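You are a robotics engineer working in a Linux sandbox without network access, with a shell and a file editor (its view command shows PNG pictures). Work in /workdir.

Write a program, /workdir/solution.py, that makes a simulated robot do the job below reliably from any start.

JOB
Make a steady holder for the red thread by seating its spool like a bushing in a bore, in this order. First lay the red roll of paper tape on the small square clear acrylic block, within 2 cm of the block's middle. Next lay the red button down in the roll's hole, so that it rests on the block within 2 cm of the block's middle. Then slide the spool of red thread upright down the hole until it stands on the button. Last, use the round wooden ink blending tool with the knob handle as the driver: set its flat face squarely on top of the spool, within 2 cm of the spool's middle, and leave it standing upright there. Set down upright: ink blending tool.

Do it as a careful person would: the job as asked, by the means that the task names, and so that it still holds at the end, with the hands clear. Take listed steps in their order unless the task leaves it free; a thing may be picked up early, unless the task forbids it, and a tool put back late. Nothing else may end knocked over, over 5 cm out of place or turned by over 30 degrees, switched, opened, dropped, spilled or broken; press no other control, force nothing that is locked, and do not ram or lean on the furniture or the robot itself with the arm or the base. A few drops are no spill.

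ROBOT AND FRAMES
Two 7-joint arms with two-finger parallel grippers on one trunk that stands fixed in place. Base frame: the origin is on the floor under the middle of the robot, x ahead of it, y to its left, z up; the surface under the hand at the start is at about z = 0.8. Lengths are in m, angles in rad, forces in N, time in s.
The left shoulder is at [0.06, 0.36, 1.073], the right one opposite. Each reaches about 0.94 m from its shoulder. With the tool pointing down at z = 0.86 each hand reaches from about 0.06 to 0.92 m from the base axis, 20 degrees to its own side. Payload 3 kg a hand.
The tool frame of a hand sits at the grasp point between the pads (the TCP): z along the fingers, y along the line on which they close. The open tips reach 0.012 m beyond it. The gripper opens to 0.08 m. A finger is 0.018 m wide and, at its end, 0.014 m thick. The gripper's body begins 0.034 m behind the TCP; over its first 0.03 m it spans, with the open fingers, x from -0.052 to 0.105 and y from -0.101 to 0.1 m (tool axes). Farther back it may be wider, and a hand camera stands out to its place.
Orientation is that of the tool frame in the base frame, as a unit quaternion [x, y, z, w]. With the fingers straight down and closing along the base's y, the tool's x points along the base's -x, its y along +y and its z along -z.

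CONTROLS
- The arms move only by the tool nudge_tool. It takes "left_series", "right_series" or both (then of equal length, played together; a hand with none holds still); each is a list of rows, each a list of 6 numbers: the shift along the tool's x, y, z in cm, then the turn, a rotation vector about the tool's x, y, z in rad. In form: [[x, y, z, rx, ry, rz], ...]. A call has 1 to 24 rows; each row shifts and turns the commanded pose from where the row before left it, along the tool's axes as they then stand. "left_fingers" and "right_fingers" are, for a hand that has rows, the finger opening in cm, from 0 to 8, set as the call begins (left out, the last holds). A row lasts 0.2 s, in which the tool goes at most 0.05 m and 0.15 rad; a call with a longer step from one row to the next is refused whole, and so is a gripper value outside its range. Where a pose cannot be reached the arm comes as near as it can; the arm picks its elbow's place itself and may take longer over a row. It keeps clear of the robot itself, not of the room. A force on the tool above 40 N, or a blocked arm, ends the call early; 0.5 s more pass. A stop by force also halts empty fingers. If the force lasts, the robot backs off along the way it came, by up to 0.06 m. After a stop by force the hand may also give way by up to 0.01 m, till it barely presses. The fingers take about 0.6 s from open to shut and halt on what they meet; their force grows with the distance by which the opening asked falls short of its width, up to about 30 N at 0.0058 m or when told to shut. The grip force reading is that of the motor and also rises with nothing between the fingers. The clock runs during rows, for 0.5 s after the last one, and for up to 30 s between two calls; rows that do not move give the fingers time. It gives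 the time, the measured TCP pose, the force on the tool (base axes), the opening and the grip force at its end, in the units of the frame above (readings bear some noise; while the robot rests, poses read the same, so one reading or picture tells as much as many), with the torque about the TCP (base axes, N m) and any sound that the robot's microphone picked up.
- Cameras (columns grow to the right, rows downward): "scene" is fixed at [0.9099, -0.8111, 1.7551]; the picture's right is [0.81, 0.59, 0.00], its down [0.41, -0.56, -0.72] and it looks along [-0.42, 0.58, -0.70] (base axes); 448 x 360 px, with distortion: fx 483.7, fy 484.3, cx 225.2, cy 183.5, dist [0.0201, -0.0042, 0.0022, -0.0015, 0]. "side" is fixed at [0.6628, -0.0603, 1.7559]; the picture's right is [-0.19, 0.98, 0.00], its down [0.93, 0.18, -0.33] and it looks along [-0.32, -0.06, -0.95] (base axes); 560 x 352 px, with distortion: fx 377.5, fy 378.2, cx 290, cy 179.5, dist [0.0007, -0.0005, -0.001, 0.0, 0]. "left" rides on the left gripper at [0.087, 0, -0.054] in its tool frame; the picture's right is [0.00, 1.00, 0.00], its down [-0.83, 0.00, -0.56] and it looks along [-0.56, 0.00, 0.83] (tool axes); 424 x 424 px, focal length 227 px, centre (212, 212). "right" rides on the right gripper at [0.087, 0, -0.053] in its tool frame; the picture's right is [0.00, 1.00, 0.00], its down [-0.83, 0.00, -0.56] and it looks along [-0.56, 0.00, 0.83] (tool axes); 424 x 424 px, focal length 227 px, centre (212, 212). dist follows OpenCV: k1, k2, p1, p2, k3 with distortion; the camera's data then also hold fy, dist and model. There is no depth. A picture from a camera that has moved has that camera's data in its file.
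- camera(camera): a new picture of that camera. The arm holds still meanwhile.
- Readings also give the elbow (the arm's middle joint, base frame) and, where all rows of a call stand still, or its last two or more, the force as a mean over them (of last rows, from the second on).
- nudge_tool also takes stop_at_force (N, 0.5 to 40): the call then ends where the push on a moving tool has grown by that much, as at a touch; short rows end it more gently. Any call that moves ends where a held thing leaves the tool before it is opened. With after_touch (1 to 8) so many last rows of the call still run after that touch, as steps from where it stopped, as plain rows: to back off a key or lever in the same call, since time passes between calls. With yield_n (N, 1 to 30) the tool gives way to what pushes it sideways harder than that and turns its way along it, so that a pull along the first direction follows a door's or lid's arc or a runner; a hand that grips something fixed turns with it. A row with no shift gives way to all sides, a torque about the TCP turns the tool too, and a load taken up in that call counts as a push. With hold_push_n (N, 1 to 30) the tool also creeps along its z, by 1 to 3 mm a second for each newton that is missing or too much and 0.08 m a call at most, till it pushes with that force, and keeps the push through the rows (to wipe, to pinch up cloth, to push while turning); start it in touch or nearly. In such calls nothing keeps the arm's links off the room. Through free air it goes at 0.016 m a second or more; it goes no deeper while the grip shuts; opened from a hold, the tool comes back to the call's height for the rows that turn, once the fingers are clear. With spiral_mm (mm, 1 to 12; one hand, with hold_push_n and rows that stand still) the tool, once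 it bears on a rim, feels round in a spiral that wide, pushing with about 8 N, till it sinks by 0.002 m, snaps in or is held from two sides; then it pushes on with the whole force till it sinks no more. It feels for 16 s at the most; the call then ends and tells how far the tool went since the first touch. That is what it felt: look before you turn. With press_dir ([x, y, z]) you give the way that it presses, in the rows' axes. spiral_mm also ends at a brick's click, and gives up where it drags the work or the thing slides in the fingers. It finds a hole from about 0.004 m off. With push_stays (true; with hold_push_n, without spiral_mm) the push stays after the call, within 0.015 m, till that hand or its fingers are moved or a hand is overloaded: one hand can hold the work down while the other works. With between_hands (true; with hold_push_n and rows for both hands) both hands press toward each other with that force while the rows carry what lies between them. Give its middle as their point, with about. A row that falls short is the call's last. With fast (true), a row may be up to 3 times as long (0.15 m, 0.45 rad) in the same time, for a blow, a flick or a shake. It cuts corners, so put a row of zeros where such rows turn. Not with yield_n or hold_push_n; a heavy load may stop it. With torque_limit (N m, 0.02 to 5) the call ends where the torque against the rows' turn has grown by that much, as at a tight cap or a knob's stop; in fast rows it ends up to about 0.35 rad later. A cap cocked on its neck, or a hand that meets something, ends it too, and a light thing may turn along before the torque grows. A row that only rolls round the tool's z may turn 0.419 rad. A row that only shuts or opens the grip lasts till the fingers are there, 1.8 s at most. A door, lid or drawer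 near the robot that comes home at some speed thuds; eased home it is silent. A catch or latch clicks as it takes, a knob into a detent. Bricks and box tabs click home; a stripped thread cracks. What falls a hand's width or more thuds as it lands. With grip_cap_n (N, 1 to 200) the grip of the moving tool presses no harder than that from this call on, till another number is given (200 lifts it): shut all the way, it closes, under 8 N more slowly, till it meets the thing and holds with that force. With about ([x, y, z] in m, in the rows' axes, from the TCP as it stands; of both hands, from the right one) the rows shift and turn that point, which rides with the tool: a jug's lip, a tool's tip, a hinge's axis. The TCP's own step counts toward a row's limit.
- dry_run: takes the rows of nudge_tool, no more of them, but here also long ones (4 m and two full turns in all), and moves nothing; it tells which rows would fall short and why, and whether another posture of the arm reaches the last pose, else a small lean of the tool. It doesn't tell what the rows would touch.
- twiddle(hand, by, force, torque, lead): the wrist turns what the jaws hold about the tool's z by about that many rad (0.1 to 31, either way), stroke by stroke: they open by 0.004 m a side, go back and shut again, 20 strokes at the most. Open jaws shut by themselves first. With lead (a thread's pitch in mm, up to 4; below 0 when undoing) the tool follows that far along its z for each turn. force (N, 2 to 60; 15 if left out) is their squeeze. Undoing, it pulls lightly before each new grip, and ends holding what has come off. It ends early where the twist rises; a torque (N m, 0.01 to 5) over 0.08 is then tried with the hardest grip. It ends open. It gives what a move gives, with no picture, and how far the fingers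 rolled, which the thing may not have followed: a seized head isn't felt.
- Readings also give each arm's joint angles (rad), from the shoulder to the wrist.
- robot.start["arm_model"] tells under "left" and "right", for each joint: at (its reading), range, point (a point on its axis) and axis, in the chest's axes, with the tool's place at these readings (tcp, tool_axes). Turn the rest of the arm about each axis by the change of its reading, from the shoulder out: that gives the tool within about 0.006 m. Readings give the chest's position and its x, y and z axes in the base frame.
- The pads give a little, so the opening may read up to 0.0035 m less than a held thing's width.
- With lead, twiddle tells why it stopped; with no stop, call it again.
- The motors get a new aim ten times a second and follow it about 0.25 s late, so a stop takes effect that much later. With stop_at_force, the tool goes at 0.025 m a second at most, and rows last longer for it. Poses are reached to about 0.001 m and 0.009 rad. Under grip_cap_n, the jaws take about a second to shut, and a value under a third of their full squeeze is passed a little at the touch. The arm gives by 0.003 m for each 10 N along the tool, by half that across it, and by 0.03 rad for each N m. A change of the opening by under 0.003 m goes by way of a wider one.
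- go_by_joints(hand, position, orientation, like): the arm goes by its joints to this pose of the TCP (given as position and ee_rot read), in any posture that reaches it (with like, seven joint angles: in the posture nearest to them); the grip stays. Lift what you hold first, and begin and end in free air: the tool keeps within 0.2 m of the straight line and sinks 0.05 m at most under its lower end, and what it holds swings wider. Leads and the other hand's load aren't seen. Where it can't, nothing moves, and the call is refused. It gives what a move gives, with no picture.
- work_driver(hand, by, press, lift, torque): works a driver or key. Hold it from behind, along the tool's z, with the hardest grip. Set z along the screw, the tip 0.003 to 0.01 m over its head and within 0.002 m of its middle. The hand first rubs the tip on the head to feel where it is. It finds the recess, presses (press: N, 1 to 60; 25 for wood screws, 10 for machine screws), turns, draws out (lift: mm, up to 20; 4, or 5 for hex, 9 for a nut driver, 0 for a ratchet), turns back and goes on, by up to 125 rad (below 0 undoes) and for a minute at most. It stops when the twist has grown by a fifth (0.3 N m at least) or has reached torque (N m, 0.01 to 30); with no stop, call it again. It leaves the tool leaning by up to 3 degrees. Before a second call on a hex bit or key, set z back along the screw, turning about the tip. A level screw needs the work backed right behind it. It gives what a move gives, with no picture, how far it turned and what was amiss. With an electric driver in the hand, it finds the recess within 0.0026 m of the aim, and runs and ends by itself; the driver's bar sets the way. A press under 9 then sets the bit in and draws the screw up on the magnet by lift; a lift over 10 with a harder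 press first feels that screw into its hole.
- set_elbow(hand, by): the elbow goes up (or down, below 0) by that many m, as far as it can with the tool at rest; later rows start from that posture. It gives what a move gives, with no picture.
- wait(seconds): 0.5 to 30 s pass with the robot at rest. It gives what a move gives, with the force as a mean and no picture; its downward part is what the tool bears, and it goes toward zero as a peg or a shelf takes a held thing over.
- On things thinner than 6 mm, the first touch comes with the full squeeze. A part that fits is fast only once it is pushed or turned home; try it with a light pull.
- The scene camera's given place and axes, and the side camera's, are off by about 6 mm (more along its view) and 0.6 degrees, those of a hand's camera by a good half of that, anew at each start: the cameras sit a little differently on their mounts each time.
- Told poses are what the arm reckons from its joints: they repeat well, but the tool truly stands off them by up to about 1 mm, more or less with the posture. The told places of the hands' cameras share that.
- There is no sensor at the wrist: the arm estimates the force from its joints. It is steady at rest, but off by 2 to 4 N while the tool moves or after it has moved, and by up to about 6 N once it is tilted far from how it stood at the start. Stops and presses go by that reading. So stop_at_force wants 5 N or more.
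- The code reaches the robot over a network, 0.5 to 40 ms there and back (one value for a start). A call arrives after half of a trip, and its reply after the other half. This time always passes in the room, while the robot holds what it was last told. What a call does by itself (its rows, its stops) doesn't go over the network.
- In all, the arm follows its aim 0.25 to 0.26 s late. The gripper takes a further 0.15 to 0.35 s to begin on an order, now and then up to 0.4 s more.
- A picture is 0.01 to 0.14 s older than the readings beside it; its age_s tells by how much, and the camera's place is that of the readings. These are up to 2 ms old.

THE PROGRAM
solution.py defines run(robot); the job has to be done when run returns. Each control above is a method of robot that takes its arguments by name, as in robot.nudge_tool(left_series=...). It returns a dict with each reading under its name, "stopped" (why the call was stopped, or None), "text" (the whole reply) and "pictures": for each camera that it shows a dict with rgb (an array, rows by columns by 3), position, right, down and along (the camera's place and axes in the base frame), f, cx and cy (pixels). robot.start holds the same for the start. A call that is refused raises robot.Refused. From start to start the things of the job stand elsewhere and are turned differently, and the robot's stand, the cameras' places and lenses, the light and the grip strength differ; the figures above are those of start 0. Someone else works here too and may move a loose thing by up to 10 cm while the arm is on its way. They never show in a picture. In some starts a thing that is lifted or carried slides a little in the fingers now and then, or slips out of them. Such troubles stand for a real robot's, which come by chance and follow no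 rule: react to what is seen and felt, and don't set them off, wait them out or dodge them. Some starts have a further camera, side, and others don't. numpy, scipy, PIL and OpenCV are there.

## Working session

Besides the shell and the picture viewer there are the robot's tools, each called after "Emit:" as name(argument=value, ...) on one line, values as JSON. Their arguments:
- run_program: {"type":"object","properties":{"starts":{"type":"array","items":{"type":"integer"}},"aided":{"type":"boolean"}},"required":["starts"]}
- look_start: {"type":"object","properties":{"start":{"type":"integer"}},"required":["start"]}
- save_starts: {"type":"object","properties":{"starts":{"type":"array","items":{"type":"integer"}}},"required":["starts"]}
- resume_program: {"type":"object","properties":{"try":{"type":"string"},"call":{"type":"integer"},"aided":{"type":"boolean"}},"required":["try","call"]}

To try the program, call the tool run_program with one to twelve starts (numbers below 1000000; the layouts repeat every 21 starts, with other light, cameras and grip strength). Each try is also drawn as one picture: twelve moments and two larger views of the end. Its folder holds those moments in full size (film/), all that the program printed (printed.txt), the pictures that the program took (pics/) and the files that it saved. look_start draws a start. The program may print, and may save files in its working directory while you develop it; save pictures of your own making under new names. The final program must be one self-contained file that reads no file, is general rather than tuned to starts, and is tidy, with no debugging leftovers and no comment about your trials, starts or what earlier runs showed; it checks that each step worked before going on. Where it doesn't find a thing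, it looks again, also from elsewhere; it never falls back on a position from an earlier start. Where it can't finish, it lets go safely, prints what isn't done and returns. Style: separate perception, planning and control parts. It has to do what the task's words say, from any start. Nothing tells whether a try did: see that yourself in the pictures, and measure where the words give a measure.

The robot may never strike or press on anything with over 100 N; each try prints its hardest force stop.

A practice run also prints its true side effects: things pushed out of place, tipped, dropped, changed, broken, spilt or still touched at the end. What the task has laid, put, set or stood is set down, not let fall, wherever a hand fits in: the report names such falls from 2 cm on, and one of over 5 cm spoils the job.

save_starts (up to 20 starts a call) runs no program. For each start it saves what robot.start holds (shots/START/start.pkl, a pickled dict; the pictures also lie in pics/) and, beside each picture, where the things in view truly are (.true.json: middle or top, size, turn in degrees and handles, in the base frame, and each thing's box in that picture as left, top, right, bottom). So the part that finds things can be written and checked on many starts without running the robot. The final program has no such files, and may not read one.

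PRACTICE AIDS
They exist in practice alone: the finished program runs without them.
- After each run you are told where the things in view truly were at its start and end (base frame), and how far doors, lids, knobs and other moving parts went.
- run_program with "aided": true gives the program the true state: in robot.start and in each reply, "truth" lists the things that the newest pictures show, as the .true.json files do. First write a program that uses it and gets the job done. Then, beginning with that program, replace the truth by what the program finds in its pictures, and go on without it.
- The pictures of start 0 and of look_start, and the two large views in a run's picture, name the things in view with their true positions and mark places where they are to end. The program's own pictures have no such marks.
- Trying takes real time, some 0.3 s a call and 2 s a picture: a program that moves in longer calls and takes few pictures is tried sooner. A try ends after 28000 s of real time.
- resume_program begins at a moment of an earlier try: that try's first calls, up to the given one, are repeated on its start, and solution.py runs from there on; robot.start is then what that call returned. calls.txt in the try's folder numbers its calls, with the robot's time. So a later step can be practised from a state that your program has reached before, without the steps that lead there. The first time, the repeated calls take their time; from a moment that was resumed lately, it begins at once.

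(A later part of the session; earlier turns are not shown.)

Emit:
run_program(starts=[131,17,11,30,13,35,3,38,19,34,14,32], aided=true)

```text
start 131: the program ran to its end; ended at 116 s after 62 calls; force stops 0; side effects: blender is still touched; picture: runs/068_start131/film.png
truly, at the start (base frame, m): red paper tape roll middle [0.449, -0.205, 0.807], turned 91.0 degrees; small acrylic block middle [0.612, -0.058, 0.809], turned -75.0 degrees; button middle [0.493, -0.133, 0.802], turned 178.0 degrees; thread spool middle [0.467, 0.376, 0.821], turned -129.0 degrees; ink blending tool middle [0.441, -0.08, 0.832], turned 130.0 degrees; large acrylic block middle [0.555, 0.225, 0.806], turned -82.0 degrees; white background card middle [0.57, 0.35, 0.8], turned -94.0 degrees; button middle [0.455, -0.25, 0.802], turned -90.0 degrees; cream note card middle [0.655, 0.225, 0.8], turned -87.0 degrees; medium silver snowflake middle [0.627, -0.048, 0.804], turned -88.0 degrees; white card panel middle [0.668, -0.055, 0.804], turned -129.0 degrees; large silver snowflake middle [0.684, -0.084, 0.804], turned -33.0 degrees; grid paper pad middle [0.674, -0.061, 0.802], turned -90.0 degrees; noel stamp middle [0.735, 0.32, 0.813], turned -100.0 degrees; small silver snowflake middle [0.669, -0.017, 0.804], turned -67.0 degrees; blue ink pad lid middle [0.755, 0.225, 0.812], turned -95.0 degrees
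truly, at the end (base frame, m): red paper tape roll middle [0.451, -0.133, 0.807], turned 90.0 degrees; small acrylic block middle [0.612, -0.058, 0.809], turned -75.0 degrees; button middle [0.493, -0.133, 0.802], turned 178.0 degrees; thread spool middle [0.451, -0.134, 0.836], turned 135.0 degrees; ink blending tool middle [0.451, -0.135, 0.908], turned 146.0 degrees; button middle [0.455, -0.25, 0.802], turned -90.0 degrees; medium silver snowflake middle [0.627, -0.048, 0.804], turned -88.0 degrees; white card panel middle [0.668, -0.055, 0.804], turned -129.0 degrees; grid paper pad middle [0.674, -0.061, 0.802], turned -90.0 degrees; large silver snowflake middle [0.684, -0.084, 0.804], turned -33.0 degrees; small silver snowflake middle [0.669, -0.017, 0.804], turned -67.0 degrees; teal sparkle pen middle [0.527, -0.415, 0.806], turned 92.0 degrees; silver sparkle pen middle [0.564, -0.418, 0.806], turned 95.0 degrees; gold sparkle pen middle [0.601, -0.422, 0.806], turned 98.0 degrees; fine-tip glue bottle middle [0.455, -0.45, 0.812], turned -90.0 degrees; glue nozzle middle [0.495, -0.45, 0.812], turned -90.0 degrees
truly, parts that move: star punch button slides from 0 (shut) to 8 (open) mm: -0 at the start, -0 to -0 on the way, -0 at the end
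upright (1, 0.054, 1, 0) r -0,-1 y90 t0 sp t4 x-1.5 v1 h-14.4 y135

start 17: the program ran to its end; ended at 132 s after 75 calls; force stops 0; side effects: blender is still touched; picture: runs/068_start17/film.png
truly, at the start (base frame, m): red paper tape roll middle [0.462, -0.198, 0.807], turned 77.0 degrees; small acrylic block middle [0.612, -0.058, 0.809], turned -75.0 degrees; button middle [0.282, -0.089, 0.802], turned 174.0 degrees; thread spool middle [0.353, 0.146, 0.821], turned 20.0 degrees; ink blending tool middle [0.426, 0.223, 0.832], turned 118.0 degrees; large acrylic block middle [0.555, 0.225, 0.806], turned -82.0 degrees; white background card middle [0.57, 0.35, 0.8], turned -94.0 degrees; cream note card middle [0.655, 0.225, 0.8], turned -87.0 degrees; button middle [0.455, -0.25, 0.802], turned -90.0 degrees; medium silver snowflake middle [0.627, -0.048, 0.804], turned -88.0 degrees; large silver snowflake middle [0.684, -0.084, 0.804], turned -33.0 degrees; white card panel middle [0.668, -0.055, 0.804], turned -129.0 degrees; grid paper pad middle [0.674, -0.061, 0.802], turned -90.0 degrees; noel stamp middle [0.735, 0.32, 0.813], turned -100.0 degrees; small silver snowflake middle [0.669, -0.017, 0.804], turned -67.0 degrees; blue ink pad lid middle [0.755, 0.225, 0.812], turned -95.0 degrees
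truly, at the end (base frame, m): red paper tape roll middle [0.614, -0.058, 0.822], turned 85.0 degrees; small acrylic block middle [0.613, -0.058, 0.809], turned -74.0 degrees; button middle [0.282, -0.089, 0.802], turned 174.0 degrees; thread spool middle [0.614, -0.058, 0.836], turned 40.0 degrees; ink blending tool middle [0.611, -0.057, 0.908], turned 92.0 degrees; medium silver snowflake middle [0.628, -0.047, 0.804], turned -88.0 degrees; white card panel middle [0.669, -0.055, 0.804], turned -129.0 degrees; grid paper pad middle [0.674, -0.061, 0.802], turned -90.0 degrees; small silver snowflake middle [0.67, -0.017, 0.804], turned -67.0 degrees; large silver snowflake middle [0.685, -0.084, 0.804], turned -33.0 degrees; practice card middle [0.806, -0.193, 0.816], turned -100.0 degrees; aqua snowflake middle [0.782, -0.228, 0.817], turned -77.0 degrees; scratched cutting plate middle [0.801, -0.208, 0.814], turned -96.0 degrees; frosted base plate middle [0.802, -0.212, 0.807], turned -97.0 degrees; yellow plastic shim middle [0.808, -0.209, 0.812], turned -93.0 degrees; button middle [0.455, -0.25, 0.802], turned -90.0 degrees
upright (1, 0.054, 1, 1) r -2,-1 y85 t1 sp t0 x0.0 v0 h-14.5 y40

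start 11: the program ran to its end; ended at 134 s after 76 calls; force stops 0; side effects: blender is still touched; picture: runs/068_start11/film.png
truly, at the start (base frame, m): red paper tape roll middle [0.453, -0.152, 0.807], turned 178.0 degrees; small acrylic block middle [0.662, -0.008, 0.809], turned -75.0 degrees; button middle [0.529, -0.237, 0.802], turned 15.0 degrees; thread spool middle [0.47, 0.342, 0.821], turned -110.0 degrees; ink blending tool middle [0.499, 0.271, 0.832], turned -133.0 degrees; wax picker middle [0.685, -0.347, 0.804], turned -3.0 degrees; button middle [0.505, -0.2, 0.802], turned -90.0 degrees; silver sparkle pen middle [0.614, -0.368, 0.806], turned 95.0 degrees; gold sparkle pen middle [0.651, -0.372, 0.806], turned 98.0 degrees; teal sparkle pen middle [0.577, -0.364, 0.806], turned 92.0 degrees; aqua snowflake middle [0.832, -0.178, 0.817], turned -77.0 degrees; large silver snowflake middle [0.734, -0.034, 0.804], turned -33.0 degrees; scratched cutting plate middle [0.851, -0.157, 0.814], turned -96.0 degrees; glue nozzle middle [0.545, -0.4, 0.812], turned -90.0 degrees; frosted base plate middle [0.852, -0.162, 0.807], turned -97.0 degrees; silver pen cap middle [0.619, -0.424, 0.806], turned 95.0 degrees
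truly, at the end (base frame, m): red paper tape roll middle [0.663, -0.008, 0.822], turned -162.0 degrees; small acrylic block middle [0.663, -0.008, 0.809], turned -75.0 degrees; button middle [0.529, -0.237, 0.802], turned 15.0 degrees; thread spool middle [0.663, -0.008, 0.836], turned 171.0 degrees; ink blending tool middle [0.662, -0.008, 0.909], turned -152.0 degrees; medium silver snowflake middle [0.677, 0.002, 0.804], turned -88.0 degrees; white card panel middle [0.719, -0.005, 0.804], turned -129.0 degrees; grid paper pad middle [0.724, -0.011, 0.802], turned -90.0 degrees; small silver snowflake middle [0.719, 0.033, 0.804], turned -67.0 degrees; large silver snowflake middle [0.735, -0.034, 0.804], turned -33.0 degrees; practice card middle [0.856, -0.143, 0.816], turned -100.0 degrees; aqua snowflake middle [0.832, -0.178, 0.817], turned -77.0 degrees; scratched cutting plate middle [0.851, -0.157, 0.814], turned -96.0 degrees; frosted base plate middle [0.852, -0.162, 0.807], turned -97.0 degrees; yellow plastic shim middle [0.858, -0.159, 0.812], turned -93.0 degrees; button middle [0.505, -0.2, 0.802], turned -90.0 degrees
truly, parts that move: die press crank turns from 0 (shut) to 1440 (open) degrees: 0 at the start, 0 to 0 on the way, 0 at the end; star punch button slides from 0 (shut) to 8 (open) mm: -0 at the start, -0 to -0 on the way, -0 at the end
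upright (1, 0.033, 1, 0) r -1,-0 y-162 t0 sp t0 x0.0 v0 h-14.5 y171

start 30: the program ran to its end; ended at 149 s after 86 calls; force stops 0; side effects: blender is still touched; picture: runs/068_start30/film.png
truly, at the start (base frame, m): red paper tape roll middle [0.386, -0.15, 0.807], turned 68.0 degrees; small acrylic block middle [0.612, -0.108, 0.809], turned -75.0 degrees; button middle [0.475, -0.349, 0.802], turned -122.0 degrees; thread spool middle [0.399, 0.083, 0.821], turned 161.0 degrees; ink blending tool middle [0.316, 0.11, 0.832], turned -61.0 degrees; large acrylic block middle [0.555, 0.175, 0.806], turned -82.0 degrees; cream note card middle [0.655, 0.175, 0.8], turned -87.0 degrees; button middle [0.455, -0.3, 0.802], turned -90.0 degrees; white background card middle [0.57, 0.3, 0.8], turned -94.0 degrees; blue ink pad lid middle [0.755, 0.175, 0.812], turned -95.0 degrees; noel stamp middle [0.735, 0.27, 0.813], turned -100.0 degrees; silver sparkle pen middle [0.564, -0.468, 0.806], turned 95.0 degrees; teal sparkle pen middle [0.527, -0.464, 0.806], turned 92.0 degrees; wax picker middle [0.635, -0.447, 0.804], turned -3.0 degrees; blue ink pad middle [0.755, 0.175, 0.807], turned -95.0 degrees; gold sparkle pen middle [0.601, -0.472, 0.806], turned 98.0 degrees
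truly, at the end (base frame, m): red paper tape roll middle [0.62, -0.113, 0.822], turned 60.0 degrees; small acrylic block middle [0.615, -0.109, 0.809], turned -74.0 degrees; button middle [0.475, -0.349, 0.802], turned -122.0 degrees; thread spool middle [0.356, 0.05, 0.821], turned 162.0 degrees; ink blending tool middle [0.612, -0.108, 0.88], turned -120.0 degrees; medium silver snowflake middle [0.629, -0.098, 0.804], turned -88.0 degrees; white card panel middle [0.67, -0.105, 0.804], turned -129.0 degrees; grid paper pad middle [0.675, -0.112, 0.802], turned -90.0 degrees; small silver snowflake middle [0.671, -0.068, 0.804], turned -67.0 degrees; large silver snowflake middle [0.686, -0.134, 0.804], turned -33.0 degrees; practice card middle [0.807, -0.243, 0.816], turned -100.0 degrees; aqua snowflake middle [0.782, -0.278, 0.817], turned -77.0 degrees; scratched cutting plate middle [0.801, -0.258, 0.814], turned -96.0 degrees; frosted base plate middle [0.802, -0.262, 0.807], turned -97.0 degrees; yellow plastic shim middle [0.808, -0.259, 0.812], turned -93.0 degrees; button middle [0.455, -0.3, 0.802], turned -90.0 degrees
upright (1, 0.033, 1, 1) r -10,0 y60 t0

start 13: the program crashed; ended at 70 s after 35 calls; force stops 0; side effects: blender tipped; picture: runs/068_start13/film.png
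truly, at the start (base frame, m): red paper tape roll middle [0.415, -0.08, 0.807], turned 54.0 degrees; small acrylic block middle [0.712, -0.058, 0.809], turned -75.0 degrees; button middle [0.368, -0.225, 0.802], turned 15.0 degrees; thread spool middle [0.477, 0.347, 0.821], turned 139.0 degrees; ink blending tool middle [0.449, 0.15, 0.832], turned 43.0 degrees; button middle [0.555, -0.25, 0.802], turned -90.0 degrees; medium silver snowflake middle [0.727, -0.048, 0.804], turned -88.0 degrees; white card panel middle [0.768, -0.055, 0.804], turned -129.0 degrees; grid paper pad middle [0.774, -0.061, 0.802], turned -90.0 degrees; small silver snowflake middle [0.769, -0.017, 0.804], turned -67.0 degrees; large silver snowflake middle [0.784, -0.084, 0.804], turned -33.0 degrees; large acrylic block middle [0.655, 0.225, 0.806], turned -82.0 degrees; white background card middle [0.67, 0.35, 0.8], turned -94.0 degrees; teal sparkle pen middle [0.627, -0.415, 0.806], turned 92.0 degrees; silver sparkle pen middle [0.664, -0.418, 0.806], turned 95.0 degrees; fine-tip glue bottle middle [0.555, -0.45, 0.812], turned -90.0 degrees
truly, at the end (base frame, m): red paper tape roll middle [0.415, -0.08, 0.807], turned 55.0 degrees; small acrylic block middle [0.712, -0.058, 0.809], turned -75.0 degrees; button middle [0.368, -0.225, 0.802], turned 15.0 degrees; thread spool middle [0.415, -0.08, 0.836], turned 48.0 degrees; ink blending tool middle [0.384, 0.045, 0.813], turned 47.0 degrees; button middle [0.555, -0.25, 0.802], turned -90.0 degrees; medium silver snowflake middle [0.727, -0.048, 0.804], turned -88.0 degrees; white card panel middle [0.768, -0.055, 0.804], turned -129.0 degrees; small silver snowflake middle [0.769, -0.017, 0.804], turned -67.0 degrees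; grid paper pad middle [0.774, -0.061, 0.802], turned -90.0 degrees; large silver snowflake middle [0.784, -0.084, 0.804], turned -33.0 degrees; teal sparkle pen middle [0.627, -0.415, 0.806], turned 92.0 degrees; large acrylic block middle [0.655, 0.225, 0.806], turned -82.0 degrees; fine-tip glue bottle middle [0.555, -0.45, 0.812], turned -90.0 degrees; glue nozzle middle [0.595, -0.45, 0.812], turned -90.0 degrees; silver sparkle pen middle [0.664, -0.418, 0.806], turned 95.0 degrees
truly, parts that move: star punch button slides from 0 (shut) to 8 (open) mm: -0 at the start, -0 to -0 on the way, -0 at the end
Traceback (most recent call last):
  File "solution.py", line 1456, in run
    log(a[0].__name__,a[1:]); a[0](L,*a[1:]); print(a[0].__name__,a[1:],L.state())
                              ~~~~^^^^^^^^^^
  File "solution.py", line 1413, in upright
    setup(L,block,grip,along,0); arm=L.arm
    ~~~~~^^^^^^^^^^^^^^^^^^^^^^
  File "solution.py", line 1410, in setup
    arm.move(L.pose(0,0.04,0)); L.exact(L.pose(0,0.005,0)); arm.lower(arm.tcp[2]-0.005,0.006,1.2*MM); L.rep('touch'); rebase(L,L.load.foot); L.x=0
    ~~~~~~~~^^^^^^^^^^^^^^^^^^
  File "solution.py", line 1191, in move
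    raise Trouble(f"the {self.side} arm was stopped ({stopped})")
<run_path>.Trouble: the left arm was stopped (stopped in row 16 (left hand): the held thing left the tool; the commanded pose is now the measured one)

start 35: the program ran to its end; ended at 99 s after 58 calls; force stops 0; side effects: blender is still touched; picture: runs/068_start35/film.png
truly, at the start (base frame, m): red paper tape roll middle [0.37, -0.2, 0.807], turned -168.0 degrees; small acrylic block middle [0.612, -0.008, 0.809], turned -75.0 degrees; button middle [0.462, -0.336, 0.802], turned 15.0 degrees; thread spool middle [0.496, 0.062, 0.821], turned 2.0 degrees; ink blending tool middle [0.383, 0.068, 0.832], turned -7.0 degrees; large acrylic block middle [0.555, 0.275, 0.806], turned -82.0 degrees; cream note card middle [0.655, 0.275, 0.8], turned -87.0 degrees; small silver snowflake middle [0.669, 0.033, 0.804], turned -67.0 degrees; medium silver snowflake middle [0.627, 0.002, 0.804], turned -88.0 degrees; white card panel middle [0.668, -0.005, 0.804], turned -129.0 degrees; blue ink pad lid middle [0.755, 0.275, 0.812], turned -95.0 degrees; grid paper pad middle [0.674, -0.011, 0.802], turned -90.0 degrees; blue ink pad middle [0.755, 0.275, 0.807], turned -95.0 degrees; button middle [0.455, -0.2, 0.802], turned -90.0 degrees; large silver snowflake middle [0.684, -0.034, 0.804], turned -33.0 degrees; white background card middle [0.57, 0.4, 0.8], turned -94.0 degrees
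truly, at the end (base frame, m): red paper tape roll middle [0.371, -0.2, 0.807], turned -167.0 degrees; small acrylic block middle [0.612, -0.008, 0.809], turned -75.0 degrees; button middle [0.462, -0.336, 0.802], turned 15.0 degrees; thread spool middle [0.371, -0.2, 0.824], turned 40.0 degrees; ink blending tool middle [0.37, -0.198, 0.897], turned 57.0 degrees; button middle [0.455, -0.2, 0.802], turned -90.0 degrees; fine-tip glue bottle middle [0.455, -0.4, 0.812], turned -90.0 degrees; teal sparkle pen middle [0.527, -0.365, 0.806], turned 92.0 degrees; glue nozzle middle [0.495, -0.4, 0.812], turned -90.0 degrees; silver sparkle pen middle [0.564, -0.368, 0.806], turned 95.0 degrees; teal pen cap middle [0.529, -0.42, 0.806], turned 92.0 degrees; gold sparkle pen middle [0.601, -0.372, 0.806], turned 98.0 degrees; silver pen cap middle [0.569, -0.424, 0.806], turned 95.0 degrees; wax picker middle [0.635, -0.347, 0.804], turned -3.0 degrees; medium silver snowflake middle [0.627, 0.002, 0.804], turned -88.0 degrees; gold pen cap middle [0.608, -0.427, 0.806], turned 98.0 degrees
upright (0, 0.033, 0, 0) r -1,0 y-167 t0 sp t1 x-0.4 v0 h-12.4 y40

start 3: the program ran to its end; ended at 165 s after 93 calls; force stops 0; side effects: blender is still touched; picture: runs/068_start3/film.png
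truly, at the start (base frame, m): red paper tape roll middle [0.476, -0.167, 0.807], turned -82.0 degrees; small acrylic block middle [0.712, -0.008, 0.809], turned -75.0 degrees; button middle [0.416, -0.197, 0.802], turned 38.0 degrees; thread spool middle [0.588, 0.353, 0.821], turned -23.0 degrees; ink blending tool middle [0.462, 0.05, 0.832], turned -61.0 degrees; button middle [0.555, -0.2, 0.802], turned -90.0 degrees; medium silver snowflake middle [0.727, 0.003, 0.804], turned -88.0 degrees; large silver snowflake middle [0.784, -0.034, 0.804], turned -33.0 degrees; white card panel middle [0.768, -0.005, 0.804], turned -129.0 degrees; grid paper pad middle [0.774, -0.011, 0.802], turned -90.0 degrees; small silver snowflake middle [0.769, 0.033, 0.804], turned -67.0 degrees; aqua snowflake middle [0.882, -0.178, 0.817], turned -77.0 degrees; large acrylic block middle [0.655, 0.275, 0.806], turned -82.0 degrees; scratched cutting plate middle [0.901, -0.157, 0.814], turned -96.0 degrees; white background card middle [0.67, 0.4, 0.8], turned -94.0 degrees; silver sparkle pen middle [0.664, -0.368, 0.806], turned 95.0 degrees
truly, at the end (base frame, m): red paper tape roll middle [0.547, -0.097, 0.807], turned -93.0 degrees; small acrylic block middle [0.712, -0.008, 0.809], turned -75.0 degrees; button middle [0.416, -0.197, 0.802], turned 38.0 degrees; thread spool middle [0.547, -0.097, 0.836], turned -122.0 degrees; ink blending tool middle [0.548, -0.099, 0.909], turned -62.0 degrees; button middle [0.555, -0.2, 0.802], turned -90.0 degrees; medium silver snowflake middle [0.727, 0.003, 0.804], turned -88.0 degrees; white card panel middle [0.768, -0.005, 0.804], turned -129.0 degrees; grid paper pad middle [0.774, -0.011, 0.802], turned -90.0 degrees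; large silver snowflake middle [0.784, -0.034, 0.804], turned -33.0 degrees; small silver snowflake middle [0.769, 0.033, 0.804], turned -67.0 degrees; teal sparkle pen middle [0.627, -0.364, 0.806], turned 92.0 degrees; silver sparkle pen middle [0.664, -0.368, 0.806], turned 95.0 degrees; fine-tip glue bottle middle [0.555, -0.4, 0.812], turned -90.0 degrees; gold sparkle pen middle [0.701, -0.372, 0.806], turned 98.0 degrees; glue nozzle middle [0.595, -0.4, 0.812], turned -90.0 degrees
truly, parts that move: star punch button slides from 0 (shut) to 8 (open) mm: -0 at the start, -0 to -0 on the way, -0 at the end
hybrid (0.054, 1, -0.008, 25, 0) r -10,-1 y-93 t0 sp t5 x-1.9 v0 h-14.4 y-122

start 38: the program ran to its end; ended at 141 s after 81 calls; force stops 0; side effects: blender is still touched; picture: runs/068_start38/film.png
truly, at the start (base frame, m): red paper tape roll middle [0.462, -0.198, 0.807], turned 77.0 degrees; small acrylic block middle [0.612, -0.058, 0.809], turned -75.0 degrees; button middle [0.282, -0.089, 0.802], turned 174.0 degrees; thread spool middle [0.353, 0.146, 0.821], turned 20.0 degrees; ink blending tool middle [0.426, 0.223, 0.832], turned 118.0 degrees; button middle [0.455, -0.25, 0.802], turned -90.0 degrees; large acrylic block middle [0.555, 0.225, 0.806], turned -82.0 degrees; cream note card middle [0.655, 0.225, 0.8], turned -87.0 degrees; white background card middle [0.57, 0.35, 0.8], turned -94.0 degrees; medium silver snowflake middle [0.627, -0.048, 0.804], turned -88.0 degrees; noel stamp middle [0.735, 0.32, 0.813], turned -100.0 degrees; blue ink pad lid middle [0.755, 0.225, 0.812], turned -95.0 degrees; white card panel middle [0.668, -0.055, 0.804], turned -129.0 degrees; large silver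 snowflake middle [0.684, -0.084, 0.804], turned -33.0 degrees; blue ink pad middle [0.755, 0.225, 0.807], turned -95.0 degrees; grid paper pad middle [0.674, -0.061, 0.802], turned -90.0 degrees
truly, at the end (base frame, m): red paper tape roll middle [0.614, -0.058, 0.822], turned 85.0 degrees; small acrylic block middle [0.614, -0.058, 0.809], turned -74.0 degrees; button middle [0.282, -0.089, 0.802], turned 174.0 degrees; thread spool middle [0.614, -0.058, 0.836], turned 40.0 degrees; ink blending tool middle [0.62, -0.058, 0.91], turned 179.0 degrees; medium silver snowflake middle [0.629, -0.048, 0.804], turned -88.0 degrees; white card panel middle [0.67, -0.055, 0.804], turned -129.0 degrees; grid paper pad middle [0.674, -0.061, 0.802], turned -90.0 degrees; small silver snowflake middle [0.671, -0.017, 0.804], turned -67.0 degrees; large silver snowflake middle [0.686, -0.084, 0.804], turned -33.0 degrees; practice card middle [0.806, -0.193, 0.816], turned -100.0 degrees; aqua snowflake middle [0.781, -0.228, 0.817], turned -77.0 degrees; scratched cutting plate middle [0.8, -0.208, 0.814], turned -96.0 degrees; frosted base plate middle [0.802, -0.212, 0.807], turned -97.0 degrees; yellow plastic shim middle [0.808, -0.209, 0.812], turned -93.0 degrees; button middle [0.455, -0.25, 0.802], turned -90.0 degrees
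hybrid (0.054, 0, -0.008, 25, 0) r -2,-0 y85 t0 sp t0 x0.0 v0 h-14.5 y40

start 19: the program ran to its end; ended at 141 s after 81 calls; force stops 0; side effects: blender is still touched; picture: runs/068_start19/film.png
truly, at the start (base frame, m): red paper tape roll middle [0.397, -0.197, 0.807], turned -78.0 degrees; small acrylic block middle [0.662, -0.058, 0.809], turned -75.0 degrees; button middle [0.515, -0.376, 0.802], turned -1.0 degrees; thread spool middle [0.545, 0.051, 0.821], turned -8.0 degrees; ink blending tool middle [0.333, -0.061, 0.832], turned 94.0 degrees; glue nozzle middle [0.545, -0.45, 0.812], turned -90.0 degrees; fine-tip glue bottle middle [0.505, -0.45, 0.812], turned -90.0 degrees; teal sparkle pen middle [0.577, -0.414, 0.806], turned 92.0 degrees; silver sparkle pen middle [0.614, -0.418, 0.806], turned 95.0 degrees; teal pen cap middle [0.579, -0.47, 0.806], turned 92.0 degrees; gold sparkle pen middle [0.651, -0.422, 0.806], turned 98.0 degrees; silver pen cap middle [0.619, -0.474, 0.806], turned 95.0 degrees; gold pen cap middle [0.658, -0.477, 0.806], turned 98.0 degrees; wax picker middle [0.685, -0.397, 0.804], turned -3.0 degrees; button middle [0.505, -0.25, 0.802], turned -90.0 degrees; medium snowflake die middle [0.595, -0.575, 0.8], turned -90.0 degrees
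truly, at the end (base frame, m): red paper tape roll middle [0.665, -0.06, 0.822], turned -84.0 degrees; small acrylic block middle [0.664, -0.059, 0.809], turned -74.0 degrees; button middle [0.515, -0.376, 0.802], turned -1.0 degrees; thread spool middle [0.665, -0.06, 0.836], turned 15.0 degrees; ink blending tool middle [0.67, -0.064, 0.909], turned 51.0 degrees; medium silver snowflake middle [0.678, -0.048, 0.804], turned -88.0 degrees; white card panel middle [0.72, -0.055, 0.804], turned -129.0 degrees; grid paper pad middle [0.724, -0.061, 0.802], turned -90.0 degrees; small silver snowflake middle [0.72, -0.018, 0.804], turned -67.0 degrees; large silver snowflake middle [0.736, -0.084, 0.804], turned -33.0 degrees; practice card middle [0.856, -0.193, 0.816], turned -100.0 degrees; aqua snowflake middle [0.832, -0.228, 0.817], turned -77.0 degrees; scratched cutting plate middle [0.851, -0.207, 0.814], turned -96.0 degrees; frosted base plate middle [0.852, -0.212, 0.807], turned -97.0 degrees; yellow plastic shim middle [0.858, -0.209, 0.812], turned -93.0 degrees; button middle [0.505, -0.25, 0.802], turned -90.0 degrees
hybrid (0.033, 1, -0.008, 25, 0) r -3,0 y-84 t1 sp t0 x0.0 v0 h-14.5 y15

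start 34: the program ran to its end; ended at 159 s after 87 calls; force stops 0; side effects: blender is still touched; picture: runs/068_start34/film.png
truly, at the start (base frame, m): red paper tape roll middle [0.415, -0.08, 0.807], turned 54.0 degrees; small acrylic block middle [0.712, -0.058, 0.809], turned -75.0 degrees; button middle [0.368, -0.225, 0.802], turned 15.0 degrees; thread spool middle [0.477, 0.347, 0.821], turned 139.0 degrees; ink blending tool middle [0.449, 0.15, 0.832], turned 43.0 degrees; button middle [0.555, -0.25, 0.802], turned -90.0 degrees; medium silver snowflake middle [0.727, -0.048, 0.804], turned -88.0 degrees; teal sparkle pen middle [0.627, -0.415, 0.806], turned 92.0 degrees; white background card middle [0.67, 0.35, 0.8], turned -94.0 degrees; white card panel middle [0.768, -0.055, 0.804], turned -129.0 degrees; silver sparkle pen middle [0.664, -0.418, 0.806], turned 95.0 degrees; large silver snowflake middle [0.784, -0.084, 0.804], turned -33.0 degrees; grid paper pad middle [0.774, -0.061, 0.802], turned -90.0 degrees; fine-tip glue bottle middle [0.555, -0.45, 0.812], turned -90.0 degrees; large acrylic block middle [0.655, 0.225, 0.806], turned -82.0 degrees; glue nozzle middle [0.595, -0.45, 0.812], turned -90.0 degrees
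truly, at the end (base frame, m): red paper tape roll middle [0.718, -0.057, 0.823], turned 74.0 degrees; small acrylic block middle [0.715, -0.057, 0.809], turned -75.0 degrees; button middle [0.368, -0.225, 0.802], turned 15.0 degrees; thread spool middle [0.711, -0.062, 0.839], turned 68.0 degrees; ink blending tool middle [0.722, -0.057, 0.91], turned 65.0 degrees; medium silver snowflake middle [0.73, -0.046, 0.804], turned -88.0 degrees; white card panel middle [0.771, -0.054, 0.804], turned -129.0 degrees; grid paper pad middle [0.774, -0.061, 0.802], turned -90.0 degrees; small silver snowflake middle [0.772, -0.017, 0.804], turned -67.0 degrees; large silver snowflake middle [0.787, -0.083, 0.804], turned -34.0 degrees; practice card middle [0.906, -0.193, 0.816], turned -100.0 degrees; aqua snowflake middle [0.882, -0.228, 0.817], turned -77.0 degrees; scratched cutting plate middle [0.901, -0.208, 0.814], turned -96.0 degrees; frosted base plate middle [0.902, -0.212, 0.807], turned -97.0 degrees; yellow plastic shim middle [0.908, -0.209, 0.812], turned -93.0 degrees; button middle [0.555, -0.25, 0.802], turned -90.0 degrees
truly, parts that move: star punch button slides from 0 (shut) to 8 (open) mm: -0 at the start, -0 to -0 on the way, -0 at the end
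hybrid (0.054, 1, -0.011, 25, 0) r -6,2 y74 t3 sp t26 x-1.2 v2 h-9.3 y68

start 14: the program ran to its end; ended at 154 s after 88 calls; force stops 0; side effects: blender is still touched; picture: runs/068_start14/film.png
truly, at the start (base frame, m): red paper tape roll middle [0.37, -0.2, 0.807], turned -168.0 degrees; small acrylic block middle [0.612, -0.008, 0.809], turned -75.0 degrees; button middle [0.462, -0.336, 0.802], turned 15.0 degrees; thread spool middle [0.496, 0.062, 0.821], turned 2.0 degrees; ink blending tool middle [0.383, 0.068, 0.832], turned -7.0 degrees; small silver snowflake middle [0.669, 0.033, 0.804], turned -67.0 degrees; medium silver snowflake middle [0.627, 0.003, 0.804], turned -88.0 degrees; white card panel middle [0.668, -0.005, 0.804], turned -129.0 degrees; large acrylic block middle [0.555, 0.275, 0.806], turned -82.0 degrees; grid paper pad middle [0.674, -0.011, 0.802], turned -90.0 degrees; cream note card middle [0.655, 0.275, 0.8], turned -87.0 degrees; large silver snowflake middle [0.684, -0.034, 0.804], turned -33.0 degrees; blue ink pad lid middle [0.755, 0.275, 0.812], turned -95.0 degrees; blue ink pad middle [0.755, 0.275, 0.807], turned -95.0 degrees; fine-tip glue bottle middle [0.455, -0.4, 0.812], turned -90.0 degrees; glue nozzle middle [0.495, -0.4, 0.812], turned -90.0 degrees
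truly, at the end (base frame, m): red paper tape roll middle [0.617, -0.009, 0.822], turned -163.0 degrees; small acrylic block middle [0.615, -0.008, 0.809], turned -75.0 degrees; button middle [0.462, -0.336, 0.802], turned 15.0 degrees; thread spool middle [0.617, -0.009, 0.836], turned 44.0 degrees; ink blending tool middle [0.62, -0.009, 0.909], turned -28.0 degrees; medium silver snowflake middle [0.63, 0.002, 0.804], turned -88.0 degrees; white card panel middle [0.671, -0.005, 0.804], turned -129.0 degrees; grid paper pad middle [0.674, -0.011, 0.802], turned -90.0 degrees; small silver snowflake middle [0.671, 0.033, 0.804], turned -67.0 degrees; large silver snowflake middle [0.687, -0.034, 0.804], turned -33.0 degrees; practice card middle [0.806, -0.143, 0.816], turned -100.0 degrees; aqua snowflake middle [0.782, -0.178, 0.817], turned -77.0 degrees; scratched cutting plate middle [0.801, -0.157, 0.814], turned -96.0 degrees; frosted base plate middle [0.802, -0.162, 0.807], turned -97.0 degrees; yellow plastic shim middle [0.808, -0.159, 0.812], turned -93.0 degrees; button middle [0.455, -0.2, 0.802], turned -90.0 degrees
hybrid (0.054, 1, -0.008, 25, 8) r -5,1 y-163 t0 sp t0 x0.0 v0 h-14.5 y44

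start 32: the program ran to its end; ended at 152 s after 83 calls; force stops 0; side effects: blender is still touched; picture: runs/068_start32/film.png
truly, at the start (base frame, m): red paper tape roll middle [0.453, -0.152, 0.807], turned 178.0 degrees; small acrylic block middle [0.662, -0.008, 0.809], turned -75.0 degrees; button middle [0.529, -0.237, 0.802], turned 15.0 degrees; thread spool middle [0.47, 0.342, 0.821], turned -110.0 degrees; ink blending tool middle [0.499, 0.271, 0.832], turned -133.0 degrees; button middle [0.505, -0.2, 0.802], turned -90.0 degrees; large acrylic block middle [0.605, 0.275, 0.806], turned -82.0 degrees; medium silver snowflake middle [0.677, 0.003, 0.804], turned -88.0 degrees; white card panel middle [0.718, -0.005, 0.804], turned -129.0 degrees; white background card middle [0.62, 0.4, 0.8], turned -94.0 degrees; large silver snowflake middle [0.734, -0.034, 0.804], turned -33.0 degrees; grid paper pad middle [0.724, -0.011, 0.802], turned -90.0 degrees; small silver snowflake middle [0.719, 0.033, 0.804], turned -67.0 degrees; cream note card middle [0.705, 0.275, 0.8], turned -87.0 degrees; teal sparkle pen middle [0.577, -0.364, 0.806], turned 92.0 degrees; silver sparkle pen middle [0.614, -0.368, 0.806], turned 95.0 degrees
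truly, at the end (base frame, m): red paper tape roll middle [0.669, -0.006, 0.822], turned -162.0 degrees; small acrylic block middle [0.666, -0.007, 0.809], turned -75.0 degrees; button middle [0.529, -0.237, 0.802], turned 15.0 degrees; thread spool middle [0.66, -0.009, 0.839], turned -173.0 degrees; ink blending tool middle [0.666, -0.008, 0.913], turned -134.0 degrees; medium silver snowflake middle [0.681, 0.004, 0.804], turned -88.0 degrees; white card panel middle [0.722, -0.004, 0.804], turned -129.0 degrees; grid paper pad middle [0.725, -0.011, 0.802], turned -90.0 degrees; small silver snowflake middle [0.723, 0.033, 0.804], turned -67.0 degrees; large silver snowflake middle [0.738, -0.033, 0.804], turned -34.0 degrees; practice card middle [0.857, -0.143, 0.816], turned -100.0 degrees; aqua snowflake middle [0.832, -0.178, 0.817], turned -77.0 degrees; scratched cutting plate middle [0.851, -0.157, 0.814], turned -96.0 degrees; frosted base plate middle [0.852, -0.162, 0.807], turned -97.0 degrees; yellow plastic shim middle [0.858, -0.159, 0.812], turned -93.0 degrees; button middle [0.505, -0.2, 0.802], turned -90.0 degrees
truly, parts that move: star punch button slides from 0 (shut) to 8 (open) mm: -0 at the start, -0 to -0 on the way, -0 at the end
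hybrid (0.054, 1, -0.008, 25, 0, 0) r -8,0 y-162 t1 sp t33 x-2.2 v-0 h-8.0 y-173
```

```bash
cd /workdir; for s in 131 17 11 35 30; do echo == $s; cat runs/068_start$s/log.txt | cut -c1-130 | grep -v "^roll\|^w \|^land"; done
```

```text
== 131
upright (1, 0.054, 1, 0)
released T0 | 0.1 -0.1 28.2 | F 0 0 -1 | r -0,1 y90 t0 sp t3 x-1.1 v0 h-14.4 y136 w 44.4
tool 0.019
touch T0 | 0.5 -0.5 -6.1 | F -1 0 -1 | r -0,1 y90 t0 sp t3 x-1.1 v0 h-14.4 y136 w 19.0
F10 a0 x0.0 T0 | -0.2 -0.6 -9.5 | F 1 -1 0 | r -0,1 y90 t0 sp t3 x-1.1 v0 h-14.4 y136 w 19.0
F18 a0 x0.0 T0 | 0.5 -0.2 -11.8 | F 0 0 0 | r -0,1 y90 t0 sp t3 x-1.1 v0 h-14.4 y136 w 19.0
F26 a0 x0.0 T0 | -0.3 -0.1 -14.5 | F 0 0 3 | r -0,1 y90 t0 sp t1 x-0.4 v0 h-14.4 y135 w 19.0
F32 a0 x0.0 T0 | -0.8 0.2 -14.9 | F 0 0 7 | r -0,1 y90 t0 sp t0 x0.0 v0 h-14.5 y135 w 19.0
F35 a0 x0.0 T0 | -0.9 1.0 -15.3 | F 0 -1 12 | r -0,1 y90 t0 sp t1 x-0.4 v0 h-14.4 y135 w 19.0
F36 a0 x0.0 T1 | -1.1 1.5 -15.5 | F 0 -1 17 | r -0,1 y90 t0 sp t1 x-0.4 v0 h-15.4 y135 w 19.0
F33 a0 x-0.0 T1 | -1.4 1.8 -15.7 | F 0 -1 24 | r -0,1 y90 t0 sp t1 x-0.4 v0 h-15.4 y135 w 19.0
F34 a0 x0.0 T1 | -0.4 2.5 -16.7 | F 0 3 26 | r -0,1 y90 t0 sp t2 x-0.7 v0 h-15.4 y135 w 19.0
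F34 a0 x0.0 T2 | -0.5 3.1 -18.4 | F 0 2 29 | r -0,-1 y90 t0 sp t2 x-0.7 v1 h-15.4 y136 w 19.0
F34 a0 x0.0 T2 | -0.3 2.2 -19.9 | F 2 2 30 | r -0,-1 y90 t0 sp t2 x-0.7 v1 h-15.4 y136 w 19.2
up T2 | -0.1 1.7 -0.6 | F -1 1 -2 | r -0,-1 y90 t0 sp t4 x-1.5 v1 h-14.4 y135 w 19.2
== 17
upright (1, 0.054, 1, 1)
released T0 | 0.3 -0.5 40.2 | F 2 1 -2 | r -0,-0 y83 t0 sp t11 x-6.2 v1 h-0.1 y44 w 43.7
tool 0.019
touch T0 | 0.7 -1.5 0.9 | F 0 -1 1 | r -0,-0 y83 t1 sp t11 x-6.1 v-0 h-1.1 y43 w 19.0
F10 a0 x0.0 T1 | 0.6 -0.4 0.5 | F 0 -1 6 | r -0,-0 y83 t1 sp t10 x-5.8 v1 h-1.1 y42 w 19.0
F18 a0 x0.0 T3 | -0.2 -0.5 -0.9 | F 0 1 10 | r -0,-0 y83 t1 sp t7 x-3.7 v1 h-1.3 y41 w 19.0
F26 a0 x0.0 T4 | -0.8 -0.3 -2.0 | F 0 1 12 | r -0,-0 y83 t1 sp t5 x-3.0 v1 h-1.4 y41 w 19.2
F32 a0 x0.0 T5 | -1.9 -1.3 -2.7 | F 0 2 17 | r -0,-0 y83 t1 sp t5 x-2.9 v-0 h-1.4 y41 w 19.2
F35 a0 x0.0 T4 | -1.4 -0.9 -2.7 | F -1 1 21 | r -0,-0 y83 t1 sp t5 x-3.0 v1 h-1.4 y41 w 19.2
F36 a0 x0.0 T4 | -1.7 -1.2 -5.0 | F -1 1 22 | r -0,-0 y83 t1 sp t5 x-3.0 v1 h-1.4 y41 w 19.2
blow0.003 T5 | -1.8 -0.7 -8.8 | F -3 0 16 | r -0,-0 y84 t1 sp t5 x-2.0 v1 h-1.4 y41 w 19.2
None
blow0.006 T5 | -2.0 -0.6 -8.9 | F -3 -1 15 | r 0,-0 y84 t1 sp t5 x-3.0 v1 h-1.4 y41 w 19.2
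None
blow0.009 T5 | -1.8 -0.3 -9.4 | F -3 1 15 | r 0,-0 y84 t1 sp t5 x-3.0 v1 h-2.4 y41 w 19.2
None
F32 a2 x-0.2 T3 | -1.5 -0.1 -9.5 | F -3 2 19 | r 1,-0 y84 t2 sp t4 x-2.5 v-0 h-2.4 y41 w 19.2
F32 a4 x-0.4 T1 | -1.5 -0.6 -9.3 | F -1 2 25 | r 2,-1 y84 t2 sp t2 x-0.9 v1 h-2.4 y40 w 19.2
F32 a6 x-0.6 T2 | -0.5 -1.0 -10.2 | F 0 3 28 | r 3,-1 y84 t1 sp t2 x-0.9 v1 h-2.4 y40 w 19.5
F32 a8 x-0.8 T5 | 0.3 -1.5 -12.4 | F 2 3 28 | r 2,-1 y85 t1 sp t4 x0.5 v0 h-4.4 y40 w 19.5
F33 a8 x-0.4 T6 | 0.7 -1.4 -14.3 | F 4 2 30 | r 2,-1 y85 t1 sp t5 x0.1 v0 h-5.4 y40 w 19.5
F33 a6 x-0.3 T4 | 0.7 -1.5 -16.0 | F 5 2 28 | r 1,-1 y85 t1 sp t4 x-0.6 v1 h-7.4 y40 w 19.5
F33 a4 x-0.2 T2 | 0.7 -0.9 -18.1 | F 5 2 26 | r 0,-0 y85 t1 sp t2 x-0.7 v0 h-9.4 y40 w 19.5
F33 a2 x-0.1 T2 | -1.1 -0.1 -20.3 | F 6 1 28 | r -0,-0 y85 t1 sp t2 x-0.7 v0 h-11.4 y40 w 19.5
F33 a0 x-0.0 T3 | -1.3 0.2 -22.1 | F 4 1 28 | r -0,-0 y85 t1 sp t3 x-2.1 v-0 h-13.4 y40 w 19.5
F34 a0 x0.0 T3 | -1.5 0.5 -23.8 | F 3 1 29 | r -0,-0 y85 t1 sp t3 x-2.1 v-0 h-14.4 y40 w 19.5
F34 a0 x0.0 T2 | -0.3 0.2 -25.0 | F 5 1 32 | r -1,-1 y85 t1 sp t2 x-0.7 v0 h-15.4 y40 w 19.5
F34 a0 x0.0 T1 | -0.1 0.0 -25.2 | F 5 1 32 | r -1,-1 y85 t1 sp t1 x-0.4 v0 h-15.4 y40 w 19.5
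up T2 | -0.1 -1.0 -6.3 | F 1 -1 -2 | r -2,-1 y85 t1 sp t0 x0.0 v0 h-14.5 y40 w 19.5
== 11
upright (1, 0.033, 1, 0)
released T0 | 0.2 0.0 39.8 | F 0 0 1 | r -0,-0 y-161 t0 sp t0 x0.0 v0 h-0.5 y164 w 43.6
tool 0.0135
touch T0 | -0.6 -0.3 -1.4 | F 1 1 2 | r -0,-0 y-161 t0 sp t0 x0.0 v0 h-0.5 y164 w 13.3
F10 a0 x0.0 T0 | -0.3 0.2 -1.7 | F 1 0 6 | r -0,-0 y-161 t0 sp t1 x-0.4 v0 h-0.4 y165 w 13.3
F18 a0 x0.0 T0 | -1.2 0.3 -1.9 | F 0 1 11 | r -0,-0 y-161 t0 sp t0 x0.0 v0 h-0.5 y165 w 13.3
F26 a0 x0.0 T0 | -1.6 0.9 -2.2 | F 1 0 15 | r -0,-0 y-161 t0 sp t0 x0.0 v1 h-0.5 y165 w 13.3
F32 a0 x0.0 T0 | -1.2 1.1 -2.6 | F 0 1 19 | r -0,-0 y-161 t1 sp t0 x0.0 v1 h-1.5 y165 w 13.1
F35 a0 x0.0 T0 | -1.7 1.2 -3.5 | F -1 2 23 | r -0,-0 y-161 t1 sp t0 x0.0 v0 h-1.5 y166 w 12.7
F36 a0 x0.0 T0 | -1.8 1.2 -3.7 | F 0 1 27 | r -0,-0 y-162 t1 sp t0 x0.0 v1 h-1.5 y166 w 12.7
F34 a0 x0.0 T0 | -1.8 1.3 -3.9 | F -1 1 32 | r -0,-0 y-160 t1 sp t0 x0.0 v1 h-1.5 y171 w 12.7
F34 a0 x0.0 T1 | -0.7 1.1 -4.1 | F 2 1 31 | r -0,-0 y-163 t1 sp t0 x0.0 v1 h-1.5 y165 w 12.7
F34 a0 x0.0 T1 | -0.6 1.2 -4.1 | F 0 1 35 | r -0,-0 y-161 t1 sp t1 x-0.4 v1 h-1.4 y169 w 12.6
F32 a2 x-0.2 T3 | -0.5 0.5 -4.6 | F 1 2 32 | r -0,-0 y-161 t1 sp t3 x-0.1 v-0 h-2.4 y170 w 12.6
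F32 a4 x-0.4 T5 | -0.2 0.5 -5.4 | F 1 3 30 | r -0,-0 y-161 t0 sp t6 x-0.2 v-0 h-2.3 y170 w 12.6
F32 a6 x-0.6 T7 | -0.2 0.3 -6.9 | F 0 2 29 | r -0,-0 y-162 t1 sp t7 x0.4 v-0 h-4.3 y171 w 12.6
F33 a6 x-0.3 T7 | 0.2 -0.0 -8.2 | F 0 1 29 | r -0,-0 y-162 t1 sp t7 x0.4 v-0 h-5.3 y171 w 12.6
F33 a4 x-0.2 T5 | 0.1 0.1 -10.1 | F 2 1 29 | r -0,-0 y-162 t1 sp t5 x0.1 v-0 h-7.4 y171 w 12.6
F33 a2 x-0.1 T3 | -0.1 -0.3 -11.6 | F 2 1 28 | r -0,-0 y-162 t1 sp t3 x-0.1 v-0 h-9.4 y171 w 12.6
F33 a0 x-0.0 T1 | -0.3 -0.5 -13.5 | F 2 0 31 | r -1,-0 y-162 t1 sp t1 x0.6 v-0 h-10.4 y171 w 12.6
F34 a0 x0.0 T1 | -0.1 -0.6 -14.5 | F 1 1 28 | r -1,-0 y-162 t1 sp t1 x0.6 v-0 h-11.4 y171 w 12.6
F34 a0 x0.0 T1 | -0.4 -0.6 -16.2 | F 1 0 30 | r -1,-0 y-162 t1 sp t1 x0.6 v-0 h-13.4 y171 w 12.6
F34 a0 x0.0 T1 | -0.2 -0.3 -17.5 | F 1 0 30 | r -1,-0 y-162 t1 sp t1 x0.6 v-0 h-14.4 y171 w 12.6
up T1 | -0.0 -0.3 2.2 | F 0 0 1 | r -1,-0 y-162 t0 sp t0 x0.0 v0 h-14.5 y171 w 12.6
== 35
upright (0, 0.033, 0, 0)
released T0 | -0.4 0.2 42.4 | F 0 1 -3 | r 0,0 y-168 t0 sp t1 x-1.4 v-0 h-0.4 y39 w 44.3
tool 0.0139
touch T0 | -0.7 -0.5 -0.9 | F 0 -2 -1 | r -1,0 y-168 t0 sp t0 x0.0 v0 h-0.5 y39 w 13.6
F10 a0 x0.0 T0 | -0.7 -0.1 -1.2 | F 0 -3 8 | r -1,0 y-168 t0 sp t0 x0.0 v0 h-0.5 y39 w 13.6
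F18 a0 x0.0 T1 | -1.5 -0.6 -1.6 | F 1 -1 12 | r -1,0 y-168 t0 sp t1 x-0.4 v0 h-0.4 y39 w 13.6
F26 a0 x0.0 T1 | -1.4 -1.1 -3.2 | F -1 -2 15 | r -1,0 y-168 t0 sp t1 x-0.4 v0 h-1.4 y39 w 13.0
F32 a0 x0.0 T1 | -1.8 -1.1 -3.7 | F -1 -2 23 | r -1,0 y-168 t0 sp t2 x-0.7 v0 h-1.4 y39 w 12.7
F35 a0 x0.0 T1 | -2.2 -1.0 -4.3 | F 3 -2 33 | r -1,0 y-168 t0 sp t2 x-0.7 v0 h-1.4 y39 w 12.7
F36 a0 x0.0 T1 | -2.1 -1.5 -4.3 | F 0 -4 30 | r -1,0 y-168 t0 sp t2 x-0.7 v0 h-1.4 y39 w 12.7
F34 a0 x0.0 T1 | -0.5 -0.6 -5.7 | F 1 0 34 | r -1,0 y-167 t0 sp t1 x-0.4 v0 h-3.4 y41 w 12.7
F34 a0 x0.0 T0 | -0.5 -0.5 -7.7 | F -4 -4 27 | r -1,0 y-168 t0 sp t0 x0.0 v0 h-5.5 y38 w 12.7
F34 a0 x0.0 T0 | -0.2 -0.1 -9.1 | F 0 -2 29 | r -1,0 y-168 t0 sp t0 x0.0 v0 h-6.5 y40 w 12.7
F33 a0 x-0.0 T0 | -0.3 -0.1 -10.7 | F 0 -4 30 | r -1,0 y-168 t0 sp t0 x0.0 v0 h-8.5 y40 w 12.7
F34 a0 x0.0 T1 | -0.4 -0.3 -12.0 | F 0 -2 30 | r -1,0 y-167 t0 sp t1 x-0.4 v0 h-9.4 y40 w 12.7
F34 a0 x0.0 T1 | -0.4 -0.3 -13.4 | F -1 -3 31 | r -1,0 y-167 t0 sp t1 x-0.4 v0 h-10.4 y40 w 12.7
F34 a0 x0.0 T1 | -0.2 -0.3 -14.8 | F 1 -3 29 | r -1,0 y-167 t0 sp t1 x-0.4 v0 h-12.4 y40 w 12.7
up T1 | 0.0 -1.3 4.7 | F 1 -2 -3 | r -1,0 y-167 t0 sp t1 x-0.4 v0 h-12.4 y40 w 12.7
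== 30
upright (1, 0.033, 1, 1)
released T0 | 0.8 0.1 20.7 | F 2 -1 0 | r 1,0 y60 t0 w 44.4
tool 0.014
touch T0 | 0.5 -0.0 -6.0 | F 1 1 2 | r 1,0 y60 t0 w 14.0
F10 a0 x0.0 T0 | 0.4 -0.1 -8.6 | F 2 0 0 | r 1,0 y60 t0 w 14.0
F18 a0 x0.0 T0 | 0.3 0.1 -11.6 | F 1 0 2 | r 1,0 y60 t0 w 13.6
F26 a0 x0.0 T0 | 0.3 -0.3 -14.5 | F 1 1 0 | r 1,0 y60 t0 w 13.6
F32 a0 x0.0 T0 | 0.3 -0.2 -18.2 | F 0 0 0 | r 1,0 y60 t0 w 13.6
F35 a0 x0.0 T0 | 0.2 0.1 -21.0 | F 0 -2 0 | r 1,0 y60 t0 w 13.6
F36 a0 x0.0 T0 | 0.2 0.1 -24.1 | F 2 0 1 | r 1,0 y60 t0 w 13.6
blow0.003 T0 | 0.0 0.3 -24.4 | F 1 0 -1 | r 1,0 y60 t0 w 13.6
None
blow0.006 T0 | -0.0 0.3 -24.1 | F 2 -3 -2 | r 1,0 y60 t0 w 13.6
None
blow0.009 T0 | -0.1 0.2 -24.7 | F 1 0 0 | r 1,0 y60 t0 w 13.6
None
F32 a2 x-0.2 T2 | -0.1 0.2 -27.2 | F 2 -2 -1 | r 1,0 y60 t0 w 13.6
F32 a4 x-0.4 T4 | -0.9 -0.1 -30.3 | F 1 -2 1 | r 1,0 y60 t0 w 13.6
F32 a6 x-0.6 T6 | -0.5 0.6 -33.2 | F 1 0 1 | r 1,0 y60 t0 w 13.6
F32 a8 x-0.8 T8 | -0.6 -0.1 -36.4 | F 1 0 -1 | r 1,0 y60 t0 w 13.6
F32 a10 x-1.0 T10 | -0.8 -0.4 -38.8 | F 1 0 0 | r 1,0 y60 t0 w 13.6
F32 a12 x-1.1 T12 | -0.2 -1.1 -40.6 | F 3 -2 4 | r 1,0 y60 t7 w 13.6
F32 a14 x-1.3 T13 | -1.3 -1.4 -40.4 | F 2 1 8 | r 1,-1 y60 t13 w 13.6
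F32 a16 x-1.5 T16 | -1.4 -2.0 -40.5 | F 1 0 15 | r 2,-1 y60 t15 w 13.3
F32 a18 x-1.7 T19 | -2.0 -2.2 -40.8 | F 1 -1 21 | r 2,-1 y60 t19 w 12.9
F32 a20 x-1.9 T21 | -3.1 -2.2 -40.0 | F 1 -1 25 | r 2,-1 y60 t21 w 12.9
F33 a20 x-0.9 T22 | -2.3 -1.7 -40.5 | F -1 -1 31 | r 2,-1 y60 t22 w 12.9
F33 a18 x-0.8 T19 | -0.8 -1.7 -41.5 | F 2 0 30 | r 2,-1 y60 t19 w 12.9
F33 a16 x-0.8 T18 | -0.2 -1.6 -42.2 | F 2 -2 31 | r 2,-0 y60 t17 w 12.9
F33 a14 x-0.7 T15 | 0.6 -1.0 -42.8 | F 4 -2 32 | r 1,0 y60 t14 w 12.9
F33 a12 x-0.6 T13 | 0.4 -0.5 -43.6 | F 7 -1 32 | r -2,0 y60 t11 w 12.9
F33 a10 x-0.5 T11 | -0.5 -0.5 -44.2 | F 7 -1 31 | r -3,1 y60 t7 w 12.9
F33 a8 x-0.4 T9 | 0.1 -0.1 -45.0 | F 8 -1 32 | r -4,1 y60 t6 w 12.9
F33 a6 x-0.3 T7 | 0.4 0.1 -45.3 | F 7 -2 33 | r -5,0 y61 t5 w 12.9
F33 a4 x-0.2 T4 | 0.5 0.6 -45.6 | F 8 -1 30 | r -7,1 y61 t3 w 12.9
F33 a2 x-0.1 T2 | 0.3 0.4 -45.8 | F 8 2 33 | r -7,0 y60 t2 w 12.9
F33 a0 x-0.0 T1 | -0.1 0.0 -45.8 | F 9 -2 34 | r -9,1 y60 t1 w 12.9
F34 a0 x0.0 T1 | -0.8 0.2 -45.8 | F 8 -2 33 | r -10,0 y60 t1 w 12.9
F34 a0 x0.0 T1 | -1.3 0.2 -45.9 | F 6 -2 33 | r -10,1 y60 t1 w 12.9
F34 a0 x0.0 T1 | -1.7 0.1 -45.9 | F 6 -1 33 | r -10,1 y60 t1 w 12.9
up T0 | -0.4 0.2 -26.3 | F 2 -1 0 | r -10,0 y60 t0 w 12.9
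```

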